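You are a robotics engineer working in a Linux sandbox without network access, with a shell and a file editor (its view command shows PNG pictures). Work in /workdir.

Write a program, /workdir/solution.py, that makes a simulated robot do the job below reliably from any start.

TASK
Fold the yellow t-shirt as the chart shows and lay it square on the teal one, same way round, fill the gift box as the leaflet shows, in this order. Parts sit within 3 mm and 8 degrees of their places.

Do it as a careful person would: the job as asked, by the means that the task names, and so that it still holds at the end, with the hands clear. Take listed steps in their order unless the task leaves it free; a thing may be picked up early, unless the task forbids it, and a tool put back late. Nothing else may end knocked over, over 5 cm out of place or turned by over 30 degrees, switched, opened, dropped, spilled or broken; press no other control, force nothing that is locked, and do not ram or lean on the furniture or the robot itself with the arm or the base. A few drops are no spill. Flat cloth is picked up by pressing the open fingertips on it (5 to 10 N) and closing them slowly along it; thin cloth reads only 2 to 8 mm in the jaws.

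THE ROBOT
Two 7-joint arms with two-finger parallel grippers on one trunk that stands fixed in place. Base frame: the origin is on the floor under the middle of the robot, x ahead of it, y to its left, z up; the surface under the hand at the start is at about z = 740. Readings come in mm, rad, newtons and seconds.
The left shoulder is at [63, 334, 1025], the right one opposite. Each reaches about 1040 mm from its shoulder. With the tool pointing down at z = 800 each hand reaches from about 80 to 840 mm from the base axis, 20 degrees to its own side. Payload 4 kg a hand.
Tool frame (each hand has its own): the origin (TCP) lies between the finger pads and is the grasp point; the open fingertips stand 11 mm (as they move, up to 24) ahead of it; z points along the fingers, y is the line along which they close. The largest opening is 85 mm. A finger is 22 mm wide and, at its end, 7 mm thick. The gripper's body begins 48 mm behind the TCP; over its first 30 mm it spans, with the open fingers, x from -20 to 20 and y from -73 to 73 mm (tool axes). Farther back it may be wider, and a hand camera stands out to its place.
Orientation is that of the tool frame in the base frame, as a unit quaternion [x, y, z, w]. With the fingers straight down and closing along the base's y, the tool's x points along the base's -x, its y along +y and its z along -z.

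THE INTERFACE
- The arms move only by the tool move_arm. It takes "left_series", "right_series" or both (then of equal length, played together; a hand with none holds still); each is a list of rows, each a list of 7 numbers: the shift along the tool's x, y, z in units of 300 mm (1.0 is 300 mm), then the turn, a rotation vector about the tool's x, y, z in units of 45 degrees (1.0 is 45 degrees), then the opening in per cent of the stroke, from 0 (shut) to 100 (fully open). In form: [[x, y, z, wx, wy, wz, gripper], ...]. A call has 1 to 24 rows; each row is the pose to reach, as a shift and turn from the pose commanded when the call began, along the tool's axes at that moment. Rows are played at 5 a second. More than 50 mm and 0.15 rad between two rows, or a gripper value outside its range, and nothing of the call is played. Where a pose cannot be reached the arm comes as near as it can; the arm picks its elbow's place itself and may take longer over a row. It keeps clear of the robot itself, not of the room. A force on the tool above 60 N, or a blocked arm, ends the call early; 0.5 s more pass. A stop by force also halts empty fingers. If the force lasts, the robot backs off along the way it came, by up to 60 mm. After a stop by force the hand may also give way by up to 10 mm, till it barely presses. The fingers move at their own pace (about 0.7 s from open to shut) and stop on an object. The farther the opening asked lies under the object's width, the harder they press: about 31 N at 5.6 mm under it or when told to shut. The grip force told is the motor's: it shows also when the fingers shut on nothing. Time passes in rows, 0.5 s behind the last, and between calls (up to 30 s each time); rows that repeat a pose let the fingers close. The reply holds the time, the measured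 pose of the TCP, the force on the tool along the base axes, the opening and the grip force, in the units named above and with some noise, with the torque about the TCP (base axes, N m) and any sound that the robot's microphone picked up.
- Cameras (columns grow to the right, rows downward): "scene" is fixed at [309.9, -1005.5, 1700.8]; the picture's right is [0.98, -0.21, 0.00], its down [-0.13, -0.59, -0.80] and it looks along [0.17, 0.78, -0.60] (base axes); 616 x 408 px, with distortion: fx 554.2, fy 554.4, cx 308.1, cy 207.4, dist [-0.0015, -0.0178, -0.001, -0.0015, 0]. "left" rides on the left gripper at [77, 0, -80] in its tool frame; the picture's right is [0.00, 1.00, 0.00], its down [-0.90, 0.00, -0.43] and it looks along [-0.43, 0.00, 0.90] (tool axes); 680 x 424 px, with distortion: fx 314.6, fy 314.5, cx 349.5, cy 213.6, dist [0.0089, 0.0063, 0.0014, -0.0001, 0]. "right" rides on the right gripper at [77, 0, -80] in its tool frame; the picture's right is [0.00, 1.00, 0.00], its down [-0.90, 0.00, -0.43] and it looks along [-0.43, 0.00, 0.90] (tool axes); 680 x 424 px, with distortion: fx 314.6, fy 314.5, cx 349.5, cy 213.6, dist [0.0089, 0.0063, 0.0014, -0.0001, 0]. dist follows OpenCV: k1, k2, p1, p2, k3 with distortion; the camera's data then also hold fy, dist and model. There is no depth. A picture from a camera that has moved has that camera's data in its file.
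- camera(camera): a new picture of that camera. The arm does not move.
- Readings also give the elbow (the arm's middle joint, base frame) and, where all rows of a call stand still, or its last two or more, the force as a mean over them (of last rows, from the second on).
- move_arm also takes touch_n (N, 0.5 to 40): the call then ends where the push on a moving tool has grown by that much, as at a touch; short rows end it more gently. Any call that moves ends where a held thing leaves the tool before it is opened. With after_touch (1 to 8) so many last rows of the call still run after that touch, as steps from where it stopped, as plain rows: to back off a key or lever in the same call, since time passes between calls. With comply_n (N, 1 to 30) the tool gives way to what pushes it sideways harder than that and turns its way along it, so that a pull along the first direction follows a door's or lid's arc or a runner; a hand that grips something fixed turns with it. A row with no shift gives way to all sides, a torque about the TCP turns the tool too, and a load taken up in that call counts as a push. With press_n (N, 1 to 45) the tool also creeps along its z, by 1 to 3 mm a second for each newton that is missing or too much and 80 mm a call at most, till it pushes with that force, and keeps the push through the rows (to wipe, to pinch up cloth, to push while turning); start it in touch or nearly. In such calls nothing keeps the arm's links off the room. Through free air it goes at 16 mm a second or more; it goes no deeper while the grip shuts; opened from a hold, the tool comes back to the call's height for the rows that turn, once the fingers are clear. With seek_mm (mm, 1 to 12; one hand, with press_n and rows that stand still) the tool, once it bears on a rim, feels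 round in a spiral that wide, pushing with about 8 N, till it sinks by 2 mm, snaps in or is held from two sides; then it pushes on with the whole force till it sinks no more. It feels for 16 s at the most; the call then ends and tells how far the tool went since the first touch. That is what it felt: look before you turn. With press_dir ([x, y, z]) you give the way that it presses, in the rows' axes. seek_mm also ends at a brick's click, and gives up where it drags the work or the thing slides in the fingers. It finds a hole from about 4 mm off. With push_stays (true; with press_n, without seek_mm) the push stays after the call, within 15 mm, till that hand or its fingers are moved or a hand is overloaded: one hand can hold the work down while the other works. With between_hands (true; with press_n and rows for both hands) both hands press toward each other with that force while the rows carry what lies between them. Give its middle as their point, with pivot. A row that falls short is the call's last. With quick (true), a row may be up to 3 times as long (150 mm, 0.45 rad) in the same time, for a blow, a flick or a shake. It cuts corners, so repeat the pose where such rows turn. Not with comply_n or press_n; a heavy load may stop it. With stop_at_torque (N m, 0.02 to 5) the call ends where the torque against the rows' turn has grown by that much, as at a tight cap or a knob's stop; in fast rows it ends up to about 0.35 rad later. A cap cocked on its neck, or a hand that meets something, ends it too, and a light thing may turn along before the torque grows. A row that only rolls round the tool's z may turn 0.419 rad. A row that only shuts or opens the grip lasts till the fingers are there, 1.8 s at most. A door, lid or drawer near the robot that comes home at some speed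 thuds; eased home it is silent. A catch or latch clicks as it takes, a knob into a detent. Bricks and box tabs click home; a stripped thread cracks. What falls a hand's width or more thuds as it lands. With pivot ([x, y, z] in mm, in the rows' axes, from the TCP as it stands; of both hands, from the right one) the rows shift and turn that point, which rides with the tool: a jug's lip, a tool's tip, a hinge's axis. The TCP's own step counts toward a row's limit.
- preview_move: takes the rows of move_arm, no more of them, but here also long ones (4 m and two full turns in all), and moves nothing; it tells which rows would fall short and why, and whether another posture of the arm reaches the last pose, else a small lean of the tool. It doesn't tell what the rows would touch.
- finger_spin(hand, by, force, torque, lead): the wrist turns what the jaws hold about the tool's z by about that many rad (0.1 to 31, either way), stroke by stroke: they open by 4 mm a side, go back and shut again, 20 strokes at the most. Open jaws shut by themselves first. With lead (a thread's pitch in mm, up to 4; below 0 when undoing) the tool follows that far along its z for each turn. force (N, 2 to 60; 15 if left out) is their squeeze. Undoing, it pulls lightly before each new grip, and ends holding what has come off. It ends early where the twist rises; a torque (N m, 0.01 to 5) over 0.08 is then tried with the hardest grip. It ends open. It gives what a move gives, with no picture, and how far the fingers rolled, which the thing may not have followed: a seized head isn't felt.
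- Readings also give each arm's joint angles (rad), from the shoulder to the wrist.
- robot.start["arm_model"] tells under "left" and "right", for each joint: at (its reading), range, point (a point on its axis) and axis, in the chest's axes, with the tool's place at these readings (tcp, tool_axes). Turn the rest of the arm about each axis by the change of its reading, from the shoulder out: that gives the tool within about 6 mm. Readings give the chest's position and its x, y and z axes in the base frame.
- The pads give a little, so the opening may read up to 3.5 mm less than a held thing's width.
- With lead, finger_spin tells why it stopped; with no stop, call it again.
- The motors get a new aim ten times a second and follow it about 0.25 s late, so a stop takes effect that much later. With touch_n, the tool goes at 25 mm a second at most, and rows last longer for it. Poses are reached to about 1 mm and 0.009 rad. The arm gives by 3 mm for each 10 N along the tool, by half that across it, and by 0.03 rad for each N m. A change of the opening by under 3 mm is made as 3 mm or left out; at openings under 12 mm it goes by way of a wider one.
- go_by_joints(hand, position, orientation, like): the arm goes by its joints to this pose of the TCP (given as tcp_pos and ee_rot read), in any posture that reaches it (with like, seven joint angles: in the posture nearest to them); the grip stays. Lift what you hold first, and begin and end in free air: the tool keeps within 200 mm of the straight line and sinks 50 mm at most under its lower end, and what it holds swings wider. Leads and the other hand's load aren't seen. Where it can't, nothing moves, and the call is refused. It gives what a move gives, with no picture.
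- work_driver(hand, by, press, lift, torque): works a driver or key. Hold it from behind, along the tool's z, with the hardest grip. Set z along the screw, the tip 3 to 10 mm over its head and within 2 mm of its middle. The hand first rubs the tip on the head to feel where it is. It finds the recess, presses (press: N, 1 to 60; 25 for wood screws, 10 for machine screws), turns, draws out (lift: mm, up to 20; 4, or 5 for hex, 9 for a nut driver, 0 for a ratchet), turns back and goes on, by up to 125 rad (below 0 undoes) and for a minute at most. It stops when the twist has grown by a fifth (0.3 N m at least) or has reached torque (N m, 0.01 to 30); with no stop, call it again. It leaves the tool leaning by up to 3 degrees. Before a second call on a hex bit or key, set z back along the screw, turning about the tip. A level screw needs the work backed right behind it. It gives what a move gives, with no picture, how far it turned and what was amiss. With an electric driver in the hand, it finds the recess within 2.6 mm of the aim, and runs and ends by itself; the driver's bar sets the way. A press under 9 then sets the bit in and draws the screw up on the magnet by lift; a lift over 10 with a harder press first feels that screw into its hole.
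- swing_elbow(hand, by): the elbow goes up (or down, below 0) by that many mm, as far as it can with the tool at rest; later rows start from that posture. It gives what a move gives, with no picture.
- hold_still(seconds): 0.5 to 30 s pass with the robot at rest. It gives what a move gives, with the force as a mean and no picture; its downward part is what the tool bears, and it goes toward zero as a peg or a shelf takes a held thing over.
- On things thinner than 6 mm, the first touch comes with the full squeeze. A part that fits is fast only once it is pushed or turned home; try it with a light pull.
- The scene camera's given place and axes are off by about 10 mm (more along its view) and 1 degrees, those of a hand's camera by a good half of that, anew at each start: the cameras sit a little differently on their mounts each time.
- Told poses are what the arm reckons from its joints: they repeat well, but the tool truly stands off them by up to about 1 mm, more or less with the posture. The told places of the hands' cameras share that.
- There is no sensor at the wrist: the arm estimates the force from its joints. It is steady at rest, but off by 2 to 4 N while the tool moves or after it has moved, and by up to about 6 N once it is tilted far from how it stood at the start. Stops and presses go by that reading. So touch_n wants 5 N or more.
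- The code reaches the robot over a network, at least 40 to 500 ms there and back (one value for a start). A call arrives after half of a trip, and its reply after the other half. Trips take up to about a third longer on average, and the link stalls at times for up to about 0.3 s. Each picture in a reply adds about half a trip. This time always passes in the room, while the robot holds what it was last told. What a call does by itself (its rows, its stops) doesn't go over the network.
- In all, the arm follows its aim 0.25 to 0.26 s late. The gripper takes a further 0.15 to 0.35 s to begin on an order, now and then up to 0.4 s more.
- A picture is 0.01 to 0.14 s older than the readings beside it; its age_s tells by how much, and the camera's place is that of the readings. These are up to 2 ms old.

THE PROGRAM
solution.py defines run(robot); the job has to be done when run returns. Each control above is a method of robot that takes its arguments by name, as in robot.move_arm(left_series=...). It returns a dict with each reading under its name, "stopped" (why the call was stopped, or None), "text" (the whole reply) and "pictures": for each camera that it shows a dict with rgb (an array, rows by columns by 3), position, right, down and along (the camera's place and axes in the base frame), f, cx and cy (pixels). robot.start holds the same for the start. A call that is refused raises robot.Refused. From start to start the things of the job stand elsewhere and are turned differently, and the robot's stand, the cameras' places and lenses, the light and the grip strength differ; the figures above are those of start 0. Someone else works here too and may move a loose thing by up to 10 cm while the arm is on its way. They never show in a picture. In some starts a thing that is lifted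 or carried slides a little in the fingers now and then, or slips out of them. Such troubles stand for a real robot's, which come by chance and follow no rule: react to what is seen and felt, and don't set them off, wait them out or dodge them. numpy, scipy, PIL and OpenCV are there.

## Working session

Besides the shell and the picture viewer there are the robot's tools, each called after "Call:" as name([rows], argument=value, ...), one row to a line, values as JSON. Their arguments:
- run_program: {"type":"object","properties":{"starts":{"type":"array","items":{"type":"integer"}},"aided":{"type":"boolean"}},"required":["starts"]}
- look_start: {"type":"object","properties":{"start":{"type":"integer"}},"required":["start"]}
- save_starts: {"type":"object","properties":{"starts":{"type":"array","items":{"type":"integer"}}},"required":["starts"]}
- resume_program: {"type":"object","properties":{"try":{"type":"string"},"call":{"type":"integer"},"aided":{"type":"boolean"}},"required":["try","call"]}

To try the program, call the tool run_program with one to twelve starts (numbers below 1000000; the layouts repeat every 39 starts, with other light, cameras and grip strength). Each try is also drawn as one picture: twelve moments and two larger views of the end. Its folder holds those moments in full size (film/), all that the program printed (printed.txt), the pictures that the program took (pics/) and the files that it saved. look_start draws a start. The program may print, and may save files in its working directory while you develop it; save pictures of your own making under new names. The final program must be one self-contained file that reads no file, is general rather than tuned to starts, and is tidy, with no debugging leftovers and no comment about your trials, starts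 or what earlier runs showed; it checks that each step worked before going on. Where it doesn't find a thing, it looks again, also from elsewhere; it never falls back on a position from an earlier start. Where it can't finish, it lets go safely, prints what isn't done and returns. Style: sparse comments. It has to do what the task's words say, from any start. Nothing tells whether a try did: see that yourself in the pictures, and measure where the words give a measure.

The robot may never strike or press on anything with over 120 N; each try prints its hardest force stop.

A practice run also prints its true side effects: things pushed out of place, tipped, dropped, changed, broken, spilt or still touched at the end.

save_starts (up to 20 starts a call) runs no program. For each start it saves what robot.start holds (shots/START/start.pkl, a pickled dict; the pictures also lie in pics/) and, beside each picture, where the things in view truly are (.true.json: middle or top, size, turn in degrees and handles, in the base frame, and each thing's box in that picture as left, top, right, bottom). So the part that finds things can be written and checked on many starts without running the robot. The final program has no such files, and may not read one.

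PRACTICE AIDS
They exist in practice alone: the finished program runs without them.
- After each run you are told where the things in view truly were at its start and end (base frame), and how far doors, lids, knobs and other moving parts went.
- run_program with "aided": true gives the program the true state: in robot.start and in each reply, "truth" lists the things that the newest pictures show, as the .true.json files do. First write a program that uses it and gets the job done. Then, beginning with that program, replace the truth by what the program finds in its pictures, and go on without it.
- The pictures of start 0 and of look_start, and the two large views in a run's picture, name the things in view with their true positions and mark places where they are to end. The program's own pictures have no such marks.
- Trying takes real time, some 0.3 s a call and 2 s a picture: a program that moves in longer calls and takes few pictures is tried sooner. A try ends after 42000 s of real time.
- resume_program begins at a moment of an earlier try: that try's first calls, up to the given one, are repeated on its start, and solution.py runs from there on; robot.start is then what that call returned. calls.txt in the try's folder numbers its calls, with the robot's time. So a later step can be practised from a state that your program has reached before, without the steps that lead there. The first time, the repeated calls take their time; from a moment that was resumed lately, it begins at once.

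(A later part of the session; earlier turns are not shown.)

```bash
cd /workdir && cat fin/6_shirt.py fin/7_unfold.py
```

```text
# Seeing the shirt. In its own frame s runs from the collar to the hem, with the origin half way.

HALF_LENGTH, HALF_WIDTH = 220, 155
CUFFS = (56, 14), (97, 28)  # width and depth that show of a gathered sleeve and of a flat one


class Outline(Frame):
    """The yellow shirt's silhouette in a frame on the table."""
    SPAN = 400

    def __init__(self, view, origin, yaw, z=TABLE + 4):
        super().__init__(origin, yaw)
        self.view = view
        self.grid = self.point(*np.mgrid[-self.SPAN:self.SPAN, -self.SPAN:self.SPAN], z)
        self.yellow = view.sample(view.colour(*YELLOW), self.grid) > 0.7
        contours = cv2.findContours(morph(self.yellow, cv2.MORPH_OPEN, 5), cv2.RETR_EXTERNAL, cv2.CHAIN_APPROX_NONE)[0]
        contour = max(contours, key=cv2.contourArea, default=None)
        if contour is None or cv2.contourArea(contour) < 12000:
            raise Fault("the yellow shirt was not found")
        self.mask = cv2.drawContours(np.zeros(self.yellow.shape, np.uint8), [contour], -1, 1, -1)
        self.edge = contour[:, 0, ::-1].astype(float) - self.SPAN
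        self.middle = self.point(*(np.argwhere(self.mask).mean(0) - self.SPAN), TABLE)

    def covers(self, points):
        s, t = np.moveaxis(np.rint(points).astype(int).clip(-self.SPAN, self.SPAN - 1) + self.SPAN, -1, 0)
        return self.mask[s, t]

    def border(self, axis, sign, low, high):
        """The outermost points along one axis, for each millimetre of the other one from low to high."""
        edge = self.edge[(self.edge[:, 1 - axis] >= low) & (self.edge[:, 1 - axis] <= high)]
        if not len(edge):
            raise Fault("the shirt does not lie as expected")
        places = np.unique(edge[:, 1 - axis])
        return places, np.array([sign * (sign * edge[edge[:, 1 - axis] == place, axis]).max() for place in places])

    def side(self, sign, s, half=12):
        return float(np.median(self.border(1, sign, s - half, s + half)[1]))

    def end(self, sign, t=0, half=50):
        return float(np.median(self.border(0, sign, t - half, t + half)[1]))

    def shows_print(self):
        return morph(morph(self.mask, cv2.MORPH_ERODE, 9) & ~self.yellow, cv2.MORPH_OPEN, 5).sum() > 600

    def change(self, view, p):
        """The share of the place round p that looks different in a later view."""
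        near = p + np.stack(np.mgrid[-34:35:2, -34:35:2, 2:3], -1)[:, :, 0]
        cloth, bare = (view.sample(image, near) > 0.5 for image in (view.colour(*YELLOW), view.table()))
        return float(np.where(self.covers(self.local(near)), bare & ~cloth, cloth).mean())

    def flat(self):
        """Whether the shirt, seen in its own frame, is spread out from hem to collar with both sleeves out."""
        return (self.mask.sum() > 128000 and self.edge[:, 0].min() < 22 - HALF_LENGTH
                and all(k * self.side(k, -120, 30) > HALF_WIDTH + 20 for k in (1, -1)))

    def cuffs(self, width, depth):
        """For places on the outline: how unlike the square end of a sleeve each is, where it is and its inward bearing."""
        a, d = np.mgrid[-width / 2 - 10:width / 2 + 11:2, -10:depth + 1:2]
        inside, beside = (np.abs(a) < width / 2 - 3) & (d > 1), (np.abs(a) > width / 2 + 3) & (d > 1)
        corners = inside & (np.abs(a) > width / 2 - 10) & (d < 9)
        edge, found = uniform_filter1d(self.edge, 13, 0, mode="wrap"), []
        for p, chord in list(zip(edge, np.roll(edge, -14, 0) - np.roll(edge, 14, 0)))[::2]:
            inward = bearing(chord) + 90
            cloth = self.covers(p + a[..., None] * heading(inward - 90)[:2] + d[..., None] * heading(inward)[:2])
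            misfit = 2 - cloth[inside].mean() - cloth[corners].mean() + cloth[beside].mean() + cloth[d < -1].mean()
            found.append((misfit, self.point(*p, TABLE), self.yaw + inward))
        return found

    def body(self):
        """The outline in the shirt's own frame if its hem lies spread out on the far side, else None."""
        d, t = np.mgrid[-18:130:4, -200:201:4]

        def fit(yaw):
            frame = Frame((0, 0), yaw)
            s, across = frame.local(np.c_[self.edge, 0 * self.edge[:, 0]]).T
            sides = across[np.abs(s - s.max() + 75) < 50]
            frame = Frame(frame.point(s.max() - 3 - HALF_LENGTH, (sides.min() + sides.max()) / 2, 0), yaw)
            cloth = self.covers(frame.point(HALF_LENGTH - d, t, 0)[..., :2])
            return np.mean(cloth != ((d > 0) & (np.abs(t) < HALF_WIDTH))), frame

        misfit, frame = min(map(fit, range(-40, 41, 2)), key=lambda found: found[0])
        if misfit < 0.07:
            return Outline(self.view, self.point(*frame.origin), self.yaw + frame.yaw).squared().squared()
        return None

    def squared(self):
        hem = self.end(1, half=80)
        axis = np.mean([np.polyfit(*self.border(1, k, hem - 220, hem - 40), 1) for k in (1, -1)], 0)
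        origin = self.point(hem - HALF_LENGTH, np.polyval(axis, hem - HALF_LENGTH), 0)
        return Outline(self.view, origin, wrap(self.yaw + math.degrees(math.atan(axis[0]))))


# Handling cloth

CLOTH = TABLE + 2.5
Grip = namedtuple("Grip", "p rot slide")
Plan = namedtuple("Plan", "cost grip path")


def overlook(bench, target, z=1370, yaw=0, level=TABLE + 4):
    """The shirt's outline as the left hand sees it from this height."""
    eye = vec(np.clip(target[0] - 20, 400, 560 + 0.6 * (1370 - z)), np.clip(target[1], 60, 560), z)
    aside = vec(bench.front + 220, min(eye[1], bench.line) - 400, 1040), down(40)
    bench.arms.travel({"left": (*gaze(eye, at(target, TABLE)), 100), "right": (*aside, 100)})
    return Outline(bench.arms.look("left"), target, yaw, level)


def stances(hand, points, closing):
    """Orientations with a level closing line in which the hand reaches the points, each with a cost."""
    out = outward(hand, np.mean(points, 0))
    for skew in range(-165, 181, 15):
        yaw = closing + 90 + skew
        if abs(wrap(yaw - out)) <= 115:
            leans = [lean for lean in range(-24, 65, 4) if all(reaches(hand, *tips(p, down(yaw, lean))) for p in points)]
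            for lean in leans:
                if (lean - min(leans, key=abs)) % 12 == 0:
                    yield abs(wrap(skew, 180)) + 0.4 * abs(lean) + 2 * max(lean - 48, 0) + 0.1 * abs(wrap(yaw - out)), down(yaw, lean)


def choose(arms, options):
    """The cheapest plans, one for each hand, that are in reach and keep the arms apart."""
    def way(hand, plan):
        p, rot, _ = plan.grip
        return between(hand, arms.pose[hand], tips(p + 45 * UP, rot), 8) + [tips(p, rot)] + plan.path[1::2]

    ranked = {hand: [(plan, way(hand, plan)) for plan in sorted(plans, key=lambda plan: plan.cost)[:24]] for hand, plans in options.items()}
    previews = 0
    for chosen in sorted(itertools.product(*ranked.values()), key=lambda chosen: sum(plan.cost for plan, _ in chosen)):
        plans, ways = (dict(zip(options, column)) for column in zip(*chosen))
        if all(gap(*poses) > 35 for poses in zip(*(ways.get(hand, itertools.repeat(arms.pose[hand])) for hand in HANDS))):
            if arms.possible({hand: [(*pose, 40) for pose in poses] for hand, poses in ways.items()}):
                return plans
            previews += 1
            if previews == 25:
                break
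    raise Fault("the shirt cannot be reached where it lies")


def closing_line(rot, inward):
    line = unit(at(rot.apply([0, 1, 0]), 0))
    return line if line @ inward > 0 else -line


def corner_grip(shirt, k, rot, z=CLOTH):
    """A grip on a far corner, with the outer finger just off the cloth."""
    side = shirt.side(k, shirt.end(1) - 30)
    tip = shirt.point(shirt.end(1, side - 25 * k, 12), side, z)
    back, across = -shirt.along, -k * shirt.left
    line = closing_line(rot, back + across)
    return Grip(tip + sum(max(28 * line @ way, 14 - 5 * line @ way) * way for way in (back, across)) - 15 * line, rot, 15 * line)


def fingertips(arms, hand):
    p, rot = arms.pose[hand]
    return p - tips(np.zeros(3), rot)[0]


def has_cloth(arms, hand):
    return arms.opening[hand] == 0 and arms.width(hand) > 0.7


def check_hold(arms, hands, fault=Fault):
    if not all(has_cloth(arms, hand) for hand in hands):
        raise fault("the shirt is not in the fingers")


def weak(arms, hands, force):
    return [hand for hand in hands if arms.state[hand + "_grasp_force"] < force]


def squeeze(arms, hands):
    if weak(arms, hands, 12):
        arms.play({hand: [(*arms.pose[hand], opening) for opening in (4, 0)] for hand in weak(arms, hands, 12)})


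def nip(arms, grips, opening):
    """Sets the open fingertips on the cloth, and shuts them while the hands slide."""
    arms.go({hand: tips(grip.p, grip.rot) for hand, grip in grips.items()}, step=20)
    if any(grip.slide.any() for grip in grips.values()):
        arms.play({hand: [(*tips(grip.p + grip.slide * k / 3, grip.rot), opening * max(2 - k, 0) / 3) for k in range(4)]
                   for hand, grip in grips.items()})
    else:
        arms.grip(grips, 0)
    arms.shift(grips, 6 * UP)
    squeeze(arms, grips)


def pinch(arms, shirt, plans, opening=40, force=9):
    """Takes the planned grips. A hand that gets no hold of this force takes its grip again a little deeper."""
    grips = {hand: plan.grip for hand, plan in plans.items()}
    arms.go({hand: (*tips(grip.p + 45 * UP, grip.rot), opening) for hand, grip in grips.items()})
    if max(shirt.change(arms.look(hand), grip.p) for hand, grip in grips.items()) > 0.3:
        raise Missed("the shirt is not where it was seen")
    nip(arms, grips, opening)
    again = {hand: grip._replace(p=grip.p + 4 * unit(shirt.middle - grip.p) - UP) for hand, grip in grips.items()
             if weak(arms, [hand], force) or not has_cloth(arms, hand)}
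    if again:
        arms.grip(again, opening)
        arms.go({hand: tips(grip.p + 25 * UP, grip.rot) for hand, grip in again.items()})
        nip(arms, again, opening)
    check_hold(arms, grips, Missed)


def splayed(hand, rot, angle):
    """Leans the wrist away from the other hand."""
    return Rot.from_euler("x", -angle * SIDE[hand], degrees=True) * rot


def carrying(x, y, z, half, yaws):
    """Poses with the fingertips at x and z, either side of y."""
    places = {hand: vec(x, y + SIDE[hand] * half, z) for hand in yaws}
    rots = {hand: splayed(hand, easy(hand, p + 24 * UP, yaws[hand]), 6) for hand, p in places.items()}
    return {hand: (p - rots[hand].apply(24 * UP), rots[hand]) for hand, p in places.items()}


def carry(arms, goals, **options):
    arms.go(goals, **options)
    check_hold(arms, [hand for hand in goals if arms.opening[hand] == 0])


def leave(arms, hands, sweep, opening=40):
    """Lets go and sweeps the open fingers over the edge, which lays it flat."""
    arms.grip(hands, opening)
    arms.go({hand: eased(hand, arms.pose[hand].p + sweep, arms.pose[hand].rot) for hand in hands}, step=20)
    arms.rise(max(arms.pose[hand].p[2] for hand in hands) + 70)


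def put_down(bench):
    """Frees both hands. What they hold in the air, one of them draws out over the table first."""
    arms = bench.arms
    hand, other = sorted(HANDS, key=lambda hand: not has_cloth(arms, hand))
    aloft = has_cloth(arms, hand) and arms.pose[hand].p[2] > TABLE + 110
    arms.grip([other] if aloft else HANDS, 45)
    arms.rise(TRAVEL)
    if aloft:
        arms.travel({other: park(other)})
        for x, z in ((380, 1200), (170, TABLE + 50)):
            p = vec(bench.front + x, bench.line - 70, z)
            arms.move(hand, p, easy(hand, p, outward(hand, p)))
        leave(arms, [hand], np.zeros(3))


# Spreading the shirt out

HANG, VIEWS = vec(590, 300, 1120), (55, 82, 110)


def side_view(angle):
    """A level view of the hanging shirt's lower end. The hand lies on its side, which keeps the arm high."""
    rot = down(angle - 100, 52, angle - 10)
    return HANG - 230 * heading(angle) + 30 * UP - rot.apply(CAMERA_AT), rot


def hang_up(arms, shirt, p, inward):
    p = at(p + 6 * heading(inward), CLOTH)
    plans = choose(arms, {"left": [Plan(cost, Grip(p, rot, np.zeros(3)), []) for cost, rot in stances("left", [p], inward + 90)]})
    pinch(arms, shirt, plans)
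    yaw = posture("left", *arms.pose["left"])[0]
    carry(arms, {"left": (at(p, 1000), easy("left", at(p, 1000), yaw))})
    carry(arms, {"left": (HANG + vec(-35, 0, 430), down(-10, 75, 0)), "right": side_view(VIEWS[0])}, wait=12)


def lowest_tip(arms):
    """Of the tips that hang lowest, the one on the right hand's side, carved out of three silhouettes; or None."""
    cells = HANG + np.stack(np.mgrid[-90:91:3, -90:91:3, -90:120:3], -1).reshape(61, -1, 3)
    cloth = np.ones(cells.shape[:2], bool)
    for angle in VIEWS:
        arms.move("right", *side_view(angle), wait=1)
        view = arms.look("right")
        silhouettes = blobs(morph(view.colour(*YELLOW) > 0.5, cv2.MORPH_CLOSE, 5), 400)
        cloth &= view.sample(np.sum(silhouettes + [0 * view.grey], 0, np.float32), cells) > 0.5
        if cloth.sum() < 30:
            return None
    rank = cells[cloth] @ vec(0, 0.4, 1)
    return cells[cloth][rank < np.sort(rank)[3] + 9].mean(0)


def catch_tip(arms):
    for _ in range(5):
        tip = lowest_tip(arms)
        if tip is None:
            if arms.pose["left"].p[2] < HANG[2] + 280:
                break
            carry(arms, {"left": (arms.pose["left"].p - 90 * UP,)}, wait=6)
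            continue
        before = tip - vec(0, 110, -15)
        arms.move("right", before, down(90, 80), 55)
        arms.move("right", tip + vec(0, 12, 6), step=35, wait=1)
        arms.grip(["right"], 0)
        if has_cloth(arms, "right"):
            return squeeze(arms, HANDS)
        arms.move("right", before, opening=100)
        arms.move("right", *side_view(VIEWS[-1]))
    raise Fault("the lower end of the hanging shirt could not be caught")


def lay_by_tips(bench):
    """Draws the shirt out over the table between the hands. Returns a point beyond the right one's tip."""
    arms, yaws = bench.arms, {"left": -90, "right": 90}
    half = float(np.clip(np.linalg.norm(fingertips(arms, "left") - fingertips(arms, "right")) / 2 + 3, 135, 200))
    carry(arms, {"left": (vec(600, bench.line + 0.75 * half, 1130 + 0.85 * half), down(-90, 30, -20)),
                 "right": (vec(600, bench.line - 0.75 * half, 1130), down(90, 45, 70))})
    for x, z, wait in ((520, 1076, 2), (490, 996, 0), (220, 806, 0), (120, 766, 0)):
        carry(arms, carrying(bench.front + x, bench.line, z, half, yaws), step=40, wait=wait)
    leave(arms, HANDS, np.zeros(3), 50)
    return vec(bench.front + x - 30, bench.line - half - 70, TABLE)


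def lay_by_hem(bench, body):
    arms = bench.arms
    plans = choose(arms, {hand: [Plan(cost, corner_grip(body, k, rot), [])
                                 for cost, rot in stances(hand, [corner_grip(body, k, down(0)).p], body.yaw + 30 * k)]
                          for hand, k in SIDE.items()})
    pinch(arms, body, plans)
    half = np.linalg.norm(fingertips(arms, "left") - fingertips(arms, "right")) / 2 + 1
    yaws = {hand: posture(hand, *arms.pose[hand])[0] - body.yaw for hand in HANDS}
    for x, z, wait in ((290, 980, 0), (35, 1185, 4), (np.clip(725 - bench.front, 450, 500), 762, 0)):
        carry(arms, carrying(bench.front + x, bench.line, z, half, yaws), step=40, wait=wait)
    leave(arms, HANDS, vec(35, 0, -8))
```

```bash
cd /workdir && cat fin/8_fold.py fin/9_run.py
```

```text
# Folding

TEAL_SIZE = (229, 189)


def arc(grip, end, rot, n, rise):
    """Poses along the arc that turns the gripped edge over, flattened by rise so that the crease stays down."""
    start, turn = grip.p + grip.slide, (rot * grip.rot.inv()).as_rotvec()
    way, height = at(end - start, 0), end[2] - start[2]
    size = (way @ way + height ** 2) / (2 * np.linalg.norm(way))
    poses = []
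    for f in np.arange(1, n + 1) / n:
        angle = f * (math.pi - math.asin(height / size))
        z = max(size * math.sin(angle) * (1 - (1 - rise) * math.sin(math.pi * f)), 6)
        poses.append(tips(start + unit(way) * size * (1 - math.cos(angle)) + z * UP, Rot.from_rotvec(f * turn) * grip.rot))
    return poses


def follow(arms, plans):
    arms.play({hand: [(*pose, 0) for pose in plan.path] for hand, plan in plans.items()})
    check_hold(arms, plans)


def crease(view, shirt, k, low, high):
    """How far out from the middle the crease on one side lies, or None where it is hidden."""
    s, t = np.mgrid[low:high:2, 40:160]
    grid = shirt.point(s, k * t, TABLE + 10)
    yellow, bare = (view.sample(image, grid) > 0.5 for image in (view.colour(*YELLOW), view.table()))
    edges = [t[0, last] for row, beyond in zip(yellow, bare) if row.any()
             for last in [np.flatnonzero(row)[-1]] if beyond[last + 3:last + 9].sum() > 3]
    return float(np.median(edges)) if len(edges) > 5 else None


def peel(grip, way, rot, lead):
    """Poses that roll the gripped edge over, keeping low, in step with another edge that has lead millimetres to go."""
    start, turn, length = grip.p + grip.slide, (rot * grip.rot.inv()).as_rotvec(), np.linalg.norm(way)
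    poses = []
    for f in np.arange(1, 15) / 14:
        gone = max(length - (1 - f) * max(lead, length), 0)
        z = min(6 + 7 * math.sqrt(gone), 36, 26 + (length - gone) / 3)
        poses.append(tips(start + unit(way) * gone + z * UP, Rot.from_rotvec(f * turn) * grip.rot))
    return poses


def fold_side(bench, shirt, k):
    arms, inward, hem = bench.arms, -k * shirt.left, shirt.end(1)
    aims = {"left": (77, hem - 60, hem - 8), "right": (93, -160, -60)}
    s, t = shirt.border(1, k, -150, -60)
    sleeve = shirt.point(s, uniform_filter1d(t, 15), CLOTH)
    lead = 2 * (np.abs(t).max() - 50 - aims["right"][0])

    def grip(hand, rot):
        if hand == "left":
            return corner_grip(shirt, k, rot)
        line = closing_line(rot, inward)
        return Grip(sleeve[np.argmin(sleeve @ (line + 2 * inward))] + 14 * unit(line + 2 * inward), rot, 15 * line * (line @ inward))

    def plan(hand, cost, rot):
        taken = grip(hand, rot)
        slack = 20 if hand == "left" else 68 - 30 * (closing_line(rot, inward) @ inward) ** 2
        last = down(posture(hand, taken.p, rot)[0], 38, shirt.yaw + 90) if hand == "right" and k < 0 else rot
        way = max(2 * (abs(shirt.local(taken.p + taken.slide)[1]) - aims[hand][0]) - slack, 40)
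        return Plan(cost, taken, peel(taken, way * inward, last, lead))

    ends = {hand: grip(hand, down(shirt.yaw)).p for hand in HANDS}
    plans = choose(arms, {hand: [plan(hand, *stance) for stance in stances(hand, [p, p + 160 * inward + 40 * UP], shirt.yaw + 90)]
                          for hand, p in ends.items()})
    pinch(arms, shirt, plans, force=0)
    follow(arms, plans)
    for _ in range(3):
        seen = {hand: crease(arms.look(hand), shirt, k, *aims[hand][1:]) for hand in HANDS}
        errors = {hand: t - aims[hand][0] for hand, t in seen.items() if t and t > aims[hand][0] + 2}
        if not errors:
            break
        carry(arms, {hand: (arms.pose[hand].p + inward * min(1.8 * error, 50),) for hand, error in errors.items()}, step=15, wait=1)
    leave(arms, HANDS, 40 * inward - 8 * UP, 30)


def fold_hem(bench, shirt):
    arms, back, middle = bench.arms, -shirt.along, shirt.edge[:, 0].min() + 222

    def plan(hand, cost, rot):
        grip = corner_grip(shirt, SIDE[hand], rot, TABLE + 0.5)
        s, t = shirt.local(grip.p + grip.slide)
        flap = s - middle - 18 - 20 * (closing_line(rot, back) @ shirt.left) ** 2
        end = shirt.point(middle - flap, t + 2 * SIDE[hand], TABLE + 50)
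        return Plan(cost, grip, arc(grip, end, splayed(hand, down(posture(hand, grip.p, rot)[0]), 12), 16, 0.75))

    plans = choose(arms, {hand: [plan(hand, *stance) for stance in stances(hand, [corner_grip(shirt, k, down(0)).p], shirt.yaw + 15 * k)]
                          for hand, k in SIDE.items()})
    pinch(arms, shirt, plans, force=0)
    follow(arms, plans)
    leave(arms, HANDS, 45 * back - 6 * UP)


def pile(bench):
    """The frame of the teal shirt, with s toward its collar."""
    return Frame(bench.box.point(-3, 55, 0), bench.box.yaw)


def turn_over(bench, packet, teal):
    """Lifts the packet by its fold, and lays it face up on the teal shirt from the far edge toward the robot."""
    arms, length = bench.arms, packet.end(1) - packet.edge[:, 0].min()
    for splay in range(14, 33, 3):
        grips = {hand: corner_grip(packet, k, splayed(hand, down(packet.yaw + 90), splay), TABLE + 8) for hand, k in SIDE.items()}
        if all(reaches(hand, *tips(grip.p + 45 * UP, grip.rot)) for hand, grip in grips.items()):
            break
    pinch(arms, packet, choose(arms, {hand: [Plan(0, grip, [])] for hand, grip in grips.items()}), 46)
    middle, held = np.mean([fingertips(arms, hand) for hand in HANDS], 0), dict(arms.pose)

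    def bring(p, yaw, **options):
        for pitch in range(0, 80, 2):
            turn = pitched(turned(yaw - packet.yaw), pitch)
            goals = {hand: (p + turn.apply(held[hand].p - middle), turn * held[hand].rot) for hand in HANDS}
            if all(reaches(hand, *goal) for hand, goal in goals.items()):
                break
        carry(arms, goals, **options)

    bring(middle + 130 * UP - 50 * packet.along, packet.yaw, step=35)
    bring(at(middle, TABLE + 330) - 90 * packet.along, packet.yaw, step=35)
    bring(teal.point(-10, 0, TEAL_TOP + length + 70), teal.yaw)
    bring(teal.point(130, 0, TEAL_TOP + length - 5), teal.yaw, wait=3)
    for f in (0.5, 1):
        bring(teal.point(130 - 213 * f, 0, TEAL_TOP + length - 5 - (length - 35) * f), teal.yaw, step=25)
    leave(arms, HANDS, 6 * UP - 45 * teal.along)


def reach_over(arms, p, yaw, opening):
    """Brings the right fingertips over p, as upright as they reach. Returns the orientation."""
    rot = down(yaw, next((lean for lean in range(0, 60, 3) if reaches("right", *tips(p + 90 * UP, down(yaw, lean)))), 60))
    arms.move("right", *tips(p + 90 * UP, rot), opening)
    return rot


def pat(bench):
    """Pats the folded shirt flat, from its collar toward the robot."""
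    arms, teal = bench.arms, pile(bench)
    spots = [teal.point(s, t, TEAL_TOP) for s in (50, 10, -30, -80) for t in (40, -40)]
    arms.travel({"left": park("left")})
    rot = reach_over(arms, spots[0], outward("right", teal.origin) / 2, 45)
    for p in spots:
        arms.move("right", *tips(p + 55 * UP, rot))
        arms.play({"right": [(*tips(p + z * UP, rot), 45) for z in (30, 12, 12, 35, 55)]})


def packed(bench):
    """The folded shirt's outline in the frame of the teal one."""
    teal = pile(bench)
    bench.arms.travel({"right": (*gaze(teal.point(-60, 0, 1130), teal.point(0, 0, TEAL_TOP)), 100)})
    return Outline(bench.arms.look("right"), teal.origin, teal.yaw, TEAL_TOP + 15)


def tuck(arms, shirt, k):
    """Pushes in a layer that sticks out between the corners of one side. False if there is none."""
    corners = np.array([shirt.edge[np.argmax(shirt.edge @ (end, k))] for end in (-1, 1)])
    s, t = shirt.border(1, k, *corners[:, 0])
    out = k * t - np.maximum(k * np.interp(s, *corners.T) + 8, TEAL_SIZE[1] / 2 - 2)
    if out.max() < 10:
        return False
    stretch = s[out > out.max() / 2]
    spots = shirt.point(np.arange(stretch.max() - 5, stretch.min() - 6, -24), t[out.argmax()] + 17 * k, (RIM if k > 0 else FOAM) + 2)
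    rot = reach_over(arms, spots[0], shirt.yaw, 0)
    for p in spots:
        arms.move("right", *tips(p + 40 * UP, rot))
        arms.move("right", *tips(p, rot), step=20)
        arms.shift(["right"], -k * (out.max() + 18) * shirt.left, step=8, wait=1)
        arms.shift(["right"], 8 * k * shirt.left + 40 * UP)
    return True


def tidy(bench):
    """Pats the folded shirt and tucks in its sides. Returns its outline."""
    pat(bench)
    shirt = packed(bench)
    tucked = [tuck(bench.arms, shirt, k) for k in (1, -1)]
    return packed(bench) if any(tucked) else shirt


def overhang(shirt):
    """By how much the folded shirt's edges or size miss those of the teal one, at the worst."""
    edges = np.array([shirt.edge.max(0), -shirt.edge.min(0)]) - np.divide(TEAL_SIZE, 2)
    return float(max(np.abs(edges).max(), np.abs(edges.sum(0)).max()))


# The job

def find_shirt(bench):
    for y in (0, -250, 200):
        try:
            shirt = overlook(bench, vec(bench.front + 310, bench.line + y, TABLE))
            return shirt if np.abs(shirt.edge).max() < Outline.SPAN - 5 else overlook(bench, shirt.middle)
        except Fault:
            continue
    raise Fault("the yellow shirt was not found")


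def take_off_box(bench, shirt):
    """Brings a shirt that lies badly on the teal one back to the table."""
    arms, teal = bench.arms, pile(bench)
    shirt = Outline(shirt.view, teal.origin, teal.yaw, TEAL_TOP + 10)
    places = [p for s in range(-70, 71, 35) for t in (-50, 0, 50) if shirt.covers(vec(s, t)) for p in [shirt.point(s, t, TEAL_TOP + 4)]]
    p = min(places, key=lambda p: np.linalg.norm(p - shirt.middle))
    arms.travel({"left": park("left")})
    pinch(arms, shirt, choose(arms, {"right": [Plan(cost, Grip(p, rot, np.zeros(3)), []) for cost, rot in stances("right", [p], 90)]}), 70)
    arms.rise(1200)
    put_down(bench)


def next_hold(bench, shirt, toward):
    """A place on the outline and its inward bearing: a flat sleeve, else the tip toward a point, else the likeliest cuff."""
    gathered, flat = ([cuff for cuff in shirt.cuffs(*size) if bench.support(cuff[1]) == TABLE] for size in CUFFS)
    if not gathered:
        raise Fault("the shirt does not lie on the table")
    misfit, middle, inward = min(flat, key=lambda cuff: cuff[0])
    if misfit < 0.3:
        # The corner by which the shirt hangs decides which of its faces comes to lie on top.
        return middle + 27 * heading(inward + (-90 if shirt.shows_print() else 90)), inward
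    return min(gathered, key=lambda cuff: cuff[0] if toward is None else np.linalg.norm(cuff[1] - toward))[1:]


def spread(bench):
    """Works the shirt till it lies flat and face down with its hem on the far side. Returns its outline."""
    arms, draws, tip = bench.arms, 0, None
    for _ in range(16):
        try:
            shirt, toward, tip = find_shirt(bench), tip, None
            body = shirt.body()
            flat = bool(body) and body.flat()
            if flat and not body.shows_print():
                return body
            if body and not flat and draws < 3:
                draws += 1
                lay_by_hem(bench, body)
            elif shirt.covers(shirt.local(pile(bench).point(*np.mgrid[-70:71:35, -50:51:50], 0))).sum() > 2:
                take_off_box(bench, shirt)
            else:
                draws, shirt = 0, shirt if np.ptp(shirt.edge, axis=0).max() > 330 else overlook(bench, shirt.middle, 1080)
                hang_up(arms, shirt, *next_hold(bench, shirt, body.point(-170, 300, TABLE) if flat else toward))
                catch_tip(arms)
                tip = lay_by_tips(bench)
        except Fault as fault:
            print("While spreading the shirt:", fault)
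            put_down(bench)
    raise Fault("the shirt could not be spread out")


def persist(bench, step):
    """Does a step, and again if its grip was missed."""
    for _ in range(2):
        try:
            return step()
        except Missed as fault:
            print("While folding the shirt:", fault)
            put_down(bench)
    return step()


def fold_shirt(bench):
    body = spread(bench)

    def seen(s, z, level, *bounds):
        """The outline from over s, if its left edge, its right edge and its length lie within their bounds."""
        shirt = Outline(overlook(bench, body.point(s, 0, 0), z).view, body.origin, body.yaw, TABLE + level)
        measures = shirt.edge[:, 1].max(), -shirt.edge[:, 1].min(), np.ptp(shirt.edge[:, 0])
        if not all(low < measure < high for measure, (low, high) in zip(measures, bounds)):
            raise Fault("the shirt does not lie as it should")
        return shirt

    out, tucked, whole, halved = (170, 300), (50, 135), (390, 490), (185, 280)
    persist(bench, lambda: fold_side(bench, seen(0, 1370, 4, out, out, whole), 1))
    persist(bench, lambda: fold_side(bench, seen(0, 1370, 8, tucked, out, whole), -1))
    persist(bench, lambda: fold_hem(bench, seen(0, 1370, 8, tucked, tucked, whole)))
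    persist(bench, lambda: turn_over(bench, seen(-110, 1150, 14, tucked, tucked, halved), pile(bench)))


def pack_shirt(bench):
    for _ in range(3):
        try:
            clear_table(bench)
            fold_shirt(bench)
            if overhang(tidy(bench)) > 25:
                raise Fault("the shirt does not lie square on the teal one")
            return
        except Fault as fault:
            print("While folding the shirt:", fault)
            put_down(bench)
    raise Fault("the shirt could not be folded")


def run(robot):
    arms, remaining, undone = Arms(robot), list(PARTS), ["the shirt is not folded neatly on the teal one"]
    try:
        bench = Bench(arms)
        pack_shirt(bench)
        undone.clear()
        fill_box(bench, remaining)
    except (Fault, robot.Refused) as fault:
        print("Stopped:", fault)
    try:
        arms.unload()
        arms.travel({hand: park(hand) for hand in HANDS})
    except (Fault, robot.Refused) as fault:
        print("While drawing back:", fault)
    undone += ["the %s is not in its pocket" % part.name for part in remaining]
    print("Not done: " + "; ".join(undone) if undone else "Done.")
```

```bash
cd /workdir && cat tools/mock.py; echo ------; cat tools/t15.py; echo ------; cat tools/t16.py; echo -----; cat mk.sh; echo ----; cat src/devfull.py; echo ----; cat src/devres.py; echo ----; cat src/d53.py; cat tools/ed.py; ls; ls runs 2>/dev/null | tail -30; ls data/optics
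```

```text
exec(open('/workdir/tools/cap.py').read().split("import os\nif __name__")[0])
class Mock:
    class Refused(Exception): pass
    def __init__(s):
        s.start=pickle.load(open('/workdir/shots/0/start.pkl','rb')); s.st=dict(s.start); s.pic=None; s.quiet=False
    def rows(s,k):
        out={}
        for h in HANDS:
            if h+'_series' in k:
                p,r=s.arms.pose[h]; out[h]=[(p+r.apply(np.array(x[:3])*300), r*Rot.from_rotvec(np.array(x[3:6])*math.pi/4)) for x in k[h+'_series']]
                assert len(out[h])<=24
        return out
    def preview_move(s,**k):
        ok=all(240<np.linalg.norm(p-r.apply(WRIST*UP)-shoulder(h))<733 for h,path in s.rows(k).items() for p,r in path)
        return {'text':'every row is in reach' if ok else 'no'}
    def move_arm(s,**k):
        R=s.rows(k); name='<'.join(f.name for f in __import__('traceback').extract_stack()[::-1] if f.name not in('move_arm','play','go','move','shift','<module>'))
        for h,path in R.items():
            last=s.arms.pose[h]
            for p,r in path:
                if np.linalg.norm(p-last[0])>50 or (last[1].inv()*r).magnitude()>0.15: print('  LONG ROW',name,h,np.linalg.norm(p-last[0]),(last[1].inv()*r).magnitude())
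                d=np.linalg.norm(p-r.apply(WRIST*UP)-shoulder(h))
                if not 250<d<728: print('  REACH',name,h,p,round(d))
                last=(p,r)
            s.st[h+'_tcp_pos']=last[0]; s.st[h+'_ee_rot']=last[1].as_quat(); s.st[h+'_gripper_width']=max(3,0.85*k[h+'_series'][-1][6]); s.st[h+'_grasp_force']=30; s.st[h+'_joint angles']=[0]*7
        n=len(next(iter(R.values())))
        g=min(gap(*[R[h][i] if h in R else s.arms.pose[h] for h in HANDS]) for i in range(n))
        if g<30: print('  GAP',name,round(g))
        if not s.quiet: print(name,n,[(h[0],R[h][-1][0].round().tolist(),round(posture(h,*R[h][-1])[0]),round(math.degrees(np.linalg.norm(posture(h,*R[h][-1])[1])))) for h in R],'gap',round(g))
        s.st.update(stopped=None,text=''); return dict(s.st)
    def camera(s,camera): return {'pictures':{camera:s.pic}}
def world(bx,by,quiet=False):
    m=Mock(); m.quiet=quiet; arms=Arms(m); m.arms=arms
    b=Bench.__new__(Bench); b.arms=arms; b.box=Frame((bx,by),0); b.front=bx-470; b.end=by+730; b.line=float(np.clip(250,by+363,b.end-250))
    arms.pose={h:Pose(*b_[:2]) for h,b_ in {'left':gaze(vec(560,b.line,1370),vec(600,b.line,740)),'right':(vec(b.front+220,b.line-400,1040),down(40))}.items()}
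    return m,arms,b
def moved(pic,by):
    p=dict(pic); p['position']=np.array(p['position'])+by; return p
def raw(run,n):
    p=pickle.load(open(f'/workdir/runs/{run}/cap/{n:03d}.pkl','rb'))[2]; p['rgb']=cv2.imdecode(p['rgb'],1); return p
------
# the whole cloth pipeline on canned pictures
exec(open('/workdir/tools/mock.py').read())
import re
Outline.change=lambda *a:0
crease=lambda *a:None
def lowest_tip(arms):
    for a in VIEWS: arms.move('right',*side_view(a))
    return vec(590,280,1130)
_ov=overlook; _ch=choose; CH=[]
def choose(*a):
    r=_ch(*a); CH.append(' '.join('%s%d/%d'%(h[0],posture(h,p.grip.p,p.grip.rot)[0],round(math.degrees(np.linalg.norm(posture(h,p.grip.p,p.grip.rot)[1])))) for h,p in r.items())); return r
def test(run,bx,by,dx=0,dy=0,quiet=True):
    L=open(f'/workdir/runs/{run}/log.txt').read()
    front,line=[float(x) for x in re.search(r'front (\S+) end \S+ line (\S+)',L).groups()]
    m,arms,b=world(bx,by,quiet); ns=[v.n for v in caps(run,'overlook')]
    arms.optics=pickle.load(open(f'/workdir/runs/{run}/optics.pkl','rb'))
    seq=iter(enumerate(ns)); CH.clear()
    def overlook(bench,*a,**k):
        i,n=next(seq)
        m.pic=moved(raw(run,n),vec(b.front-front+(i>2)*(dx+np.clip(725-b.front,450,500)-485),b.line-line+dy,0)); return _ov(bench,*a,**k)
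    globals()['overlook']=overlook
    try: fold_shirt(b); pat(b); CH.append("pat %d" % round(math.degrees(np.linalg.norm(posture("right",*arms.pose["right"])[1]))))
    except Fault as f: CH.append('FAULT '+str(f))
    print(bx,by,dx,dy,' | '.join(CH[1:]))
if __name__=='__main__':
    for bx,bys in ((670,(-380,-30)),(720,(-30,)),(770,(-280,-80))):
        for by in bys:
            test('030_start12',bx,by); test('030_start0',bx,by,15,15)
------
exec(open('/workdir/tools/mock.py').read())
top=[v for v in caps('042_start91','final_looks') if v.hand=='right'][-1]
base=Outline(top,(767,-125),0,780)
import copy
for bx,by in ((670,-380),(670,-30),(720,-30),(770,-280),(770,-80)):
    for k in (1,-1):
        m,arms,b=world(bx,by,True); teal=pile(b)
        arms.pose={'left':Pose(*park('left')),'right':Pose(*gaze(teal.point(-60, 0, 1130), teal.point(0, 0, TEAL_TOP)))}
        o=copy.copy(base); o.origin=teal.origin; o.edge=base.edge*(1,-k)
        print(bx,by,k,[tuck(arms,o,j) for j in (1,-1)],round(math.degrees(np.linalg.norm(posture("right",*arms.pose["right"])[1]))),overhang(o))
        arms.travel({"right": (*gaze(teal.point(-60, 0, 1130), teal.point(0, 0, TEAL_TOP)), 100)})
-----
#!/bin/bash
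cd /workdir; cat $(ls fin/[0-9]*.py) src/devlog.py "$@" > solution.py; python3 -c "import solution"; python3 -m pyflakes solution.py 2>/dev/null
----


def corners():
    t = TRUTH.get('yellow t-shirt')
    return (np.array(t['own_corners'] + [t['neck']]).astype(int), t['top_z'], t['lies_open']) if t else (np.zeros((5, 3)),)
traced('crease', lambda r, *a: (r,))
traced('lowest_tip', lambda r, *a: (r, corners()[0][1:3]))
traced('choose', lambda r, *a: [(h, round(p.cost), round(posture(h, p.grip.p, p.grip.rot)[0]), round(math.degrees(np.linalg.norm(posture(h, p.grip.p, p.grip.rot)[1])))) for h, p in r.items()])
traced('overhang', lambda r, *a: (r,))
traced('seated', lambda r, *a: (r,))
_change = Outline.change
def _ch(self, view, p):
    r = _change(self, view, p); log('    change', r); return r
Outline.change = _ch
def profile(o):
    try:
        log('   sides', [[round(o.side(k, s)) for k in (1, -1)] for s in (-170, -100, -30, 100, 180) if s < o.end(1)], 'ends', o.edge[:, 0].min(), o.end(1), 'area', int(o.mask.sum()), o.origin, o.yaw, *corners())
    except Fault: log('   sides ?')
def before(name):
    f = globals()[name]
    def wrapped(bench, o, *a):
        log('STEP', name, 'call', CALLS[0]); profile(o); return f(bench, o, *a)
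    globals()[name] = wrapped
for _n in ('lay_by_hem', 'fold_side', 'fold_hem', 'turn_over'): before(_n)
_carry = carry
def carry(arms, goals, **o):
    _carry(arms, goals, **o)
    if 'turn_over' in __import__('sys')._getframe(2).f_code.co_name and o.get('wait'):
        arms.robot.camera(camera='scene'); log('   hang', *corners())
def final_looks(arms, c):
    arms.go({'left': gaze(vec(c[0] - 130, c[1] + 330, 1000), at(c, 770), -90) + (100,), 'right': gaze(vec(c[0] - 40, c[1], 1130), at(c, 770)) + (100,)})
    arms.look('left'); arms.look('right'); t = TRUTH.get('yellow t-shirt')
    if t: log('END', c, (np.array(t['corners']) - at(c, 765)).astype(int), t['top_z'], (corners()[0] - at(c, 765)).astype(int))
_tidy = tidy
def tidy(bench):
    r = _tidy(bench); final_looks(bench.arms, pile(bench).origin); return r
_clear = clear_table
def clear_table(bench):
    pickle.dump(bench.arms.optics, open('optics.pkl', 'wb')); _clear(bench)
    log('front', bench.front, 'end', bench.end, 'line', bench.line, 'box', bench.box.origin, bench.box.yaw)
_run = run
def run(robot):
    _run(Spy(robot))
----


def resumed(robot, run_name):
    arms = Arms(Spy(robot))
    arms.opening = {h: 0 if arms.width(h) < 9 else min(arms.width(h) / 0.85, 100) for h in HANDS}
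    arms.optics = pickle.load(open(('/workdir/runs/%s/optics.pkl' if os.path.exists('/workdir/runs/%s/optics.pkl' % run_name) else '/workdir/data/optics/%s.pkl') % run_name, 'rb'))
    bench = Bench.__new__(Bench)
    bench.arms, bench.box, bench.parts, bench.middle = arms, None, {}, 0.0
    return arms, bench
def restore(bench, run_name):
    import re
    m = re.findall(r'front (\S+) end (\S+) line (\S+) box \[(\S+), (\S+), 0.0\] (\S+)', open('/workdir/runs/%s/log.txt' % run_name).read())[0]
    bench.front, bench.end, bench.line, x, y, yaw = map(float, m); bench.box = Frame((x, y), yaw); bench.middle = y + 50
----


def run(robot):
    arms, bench = resumed(robot, '046_start1022')
    bench.middle = -80
    bench.survey([])
    body = spread(bench)
    print('spread', body.shows_print())
def sub(f,a,b):
    import glob
    f=glob.glob('/workdir/fin/%s_*.py'%f)[0] if isinstance(f,int) else f
    s=open(f).read(); assert s.count(a)==1,(f,a,s.count(a)); open(f,'w').write(s.replace(a,b))
build.sh
data
fin
fin_034
fin_046
fin_049
fin_054
mk.sh
pics
runs
shots
solution.py
src
start0
tools
view
046_start1035
047_start1031
048_start1020
048_start1022
048_start1031
048_start1035
048_start29
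048_start62
049_start1020
049_start1022
049_start1031
049_start1035
049_start29
049_start46
049_start62
049_start88
052_start1020
052_start1035
052_start23
053_start1022
054_start1039
054_start1040
054_start1041
054_start1044
054_start1045
054_start1046
054_start1047
054_start1050
054_start1051
054_start1052
046_start1018.pkl
046_start1020.pkl
046_start1022.pkl
046_start1025.pkl
046_start1028.pkl
046_start1031.pkl
046_start1032.pkl
046_start1033.pkl
046_start1034.pkl
046_start1035.pkl
054_start1039.pkl
054_start1040.pkl
054_start1041.pkl
054_start1044.pkl
054_start1045.pkl
054_start1046.pkl
054_start1047.pkl
054_start1050.pkl
054_start1051.pkl
054_start1052.pkl
```

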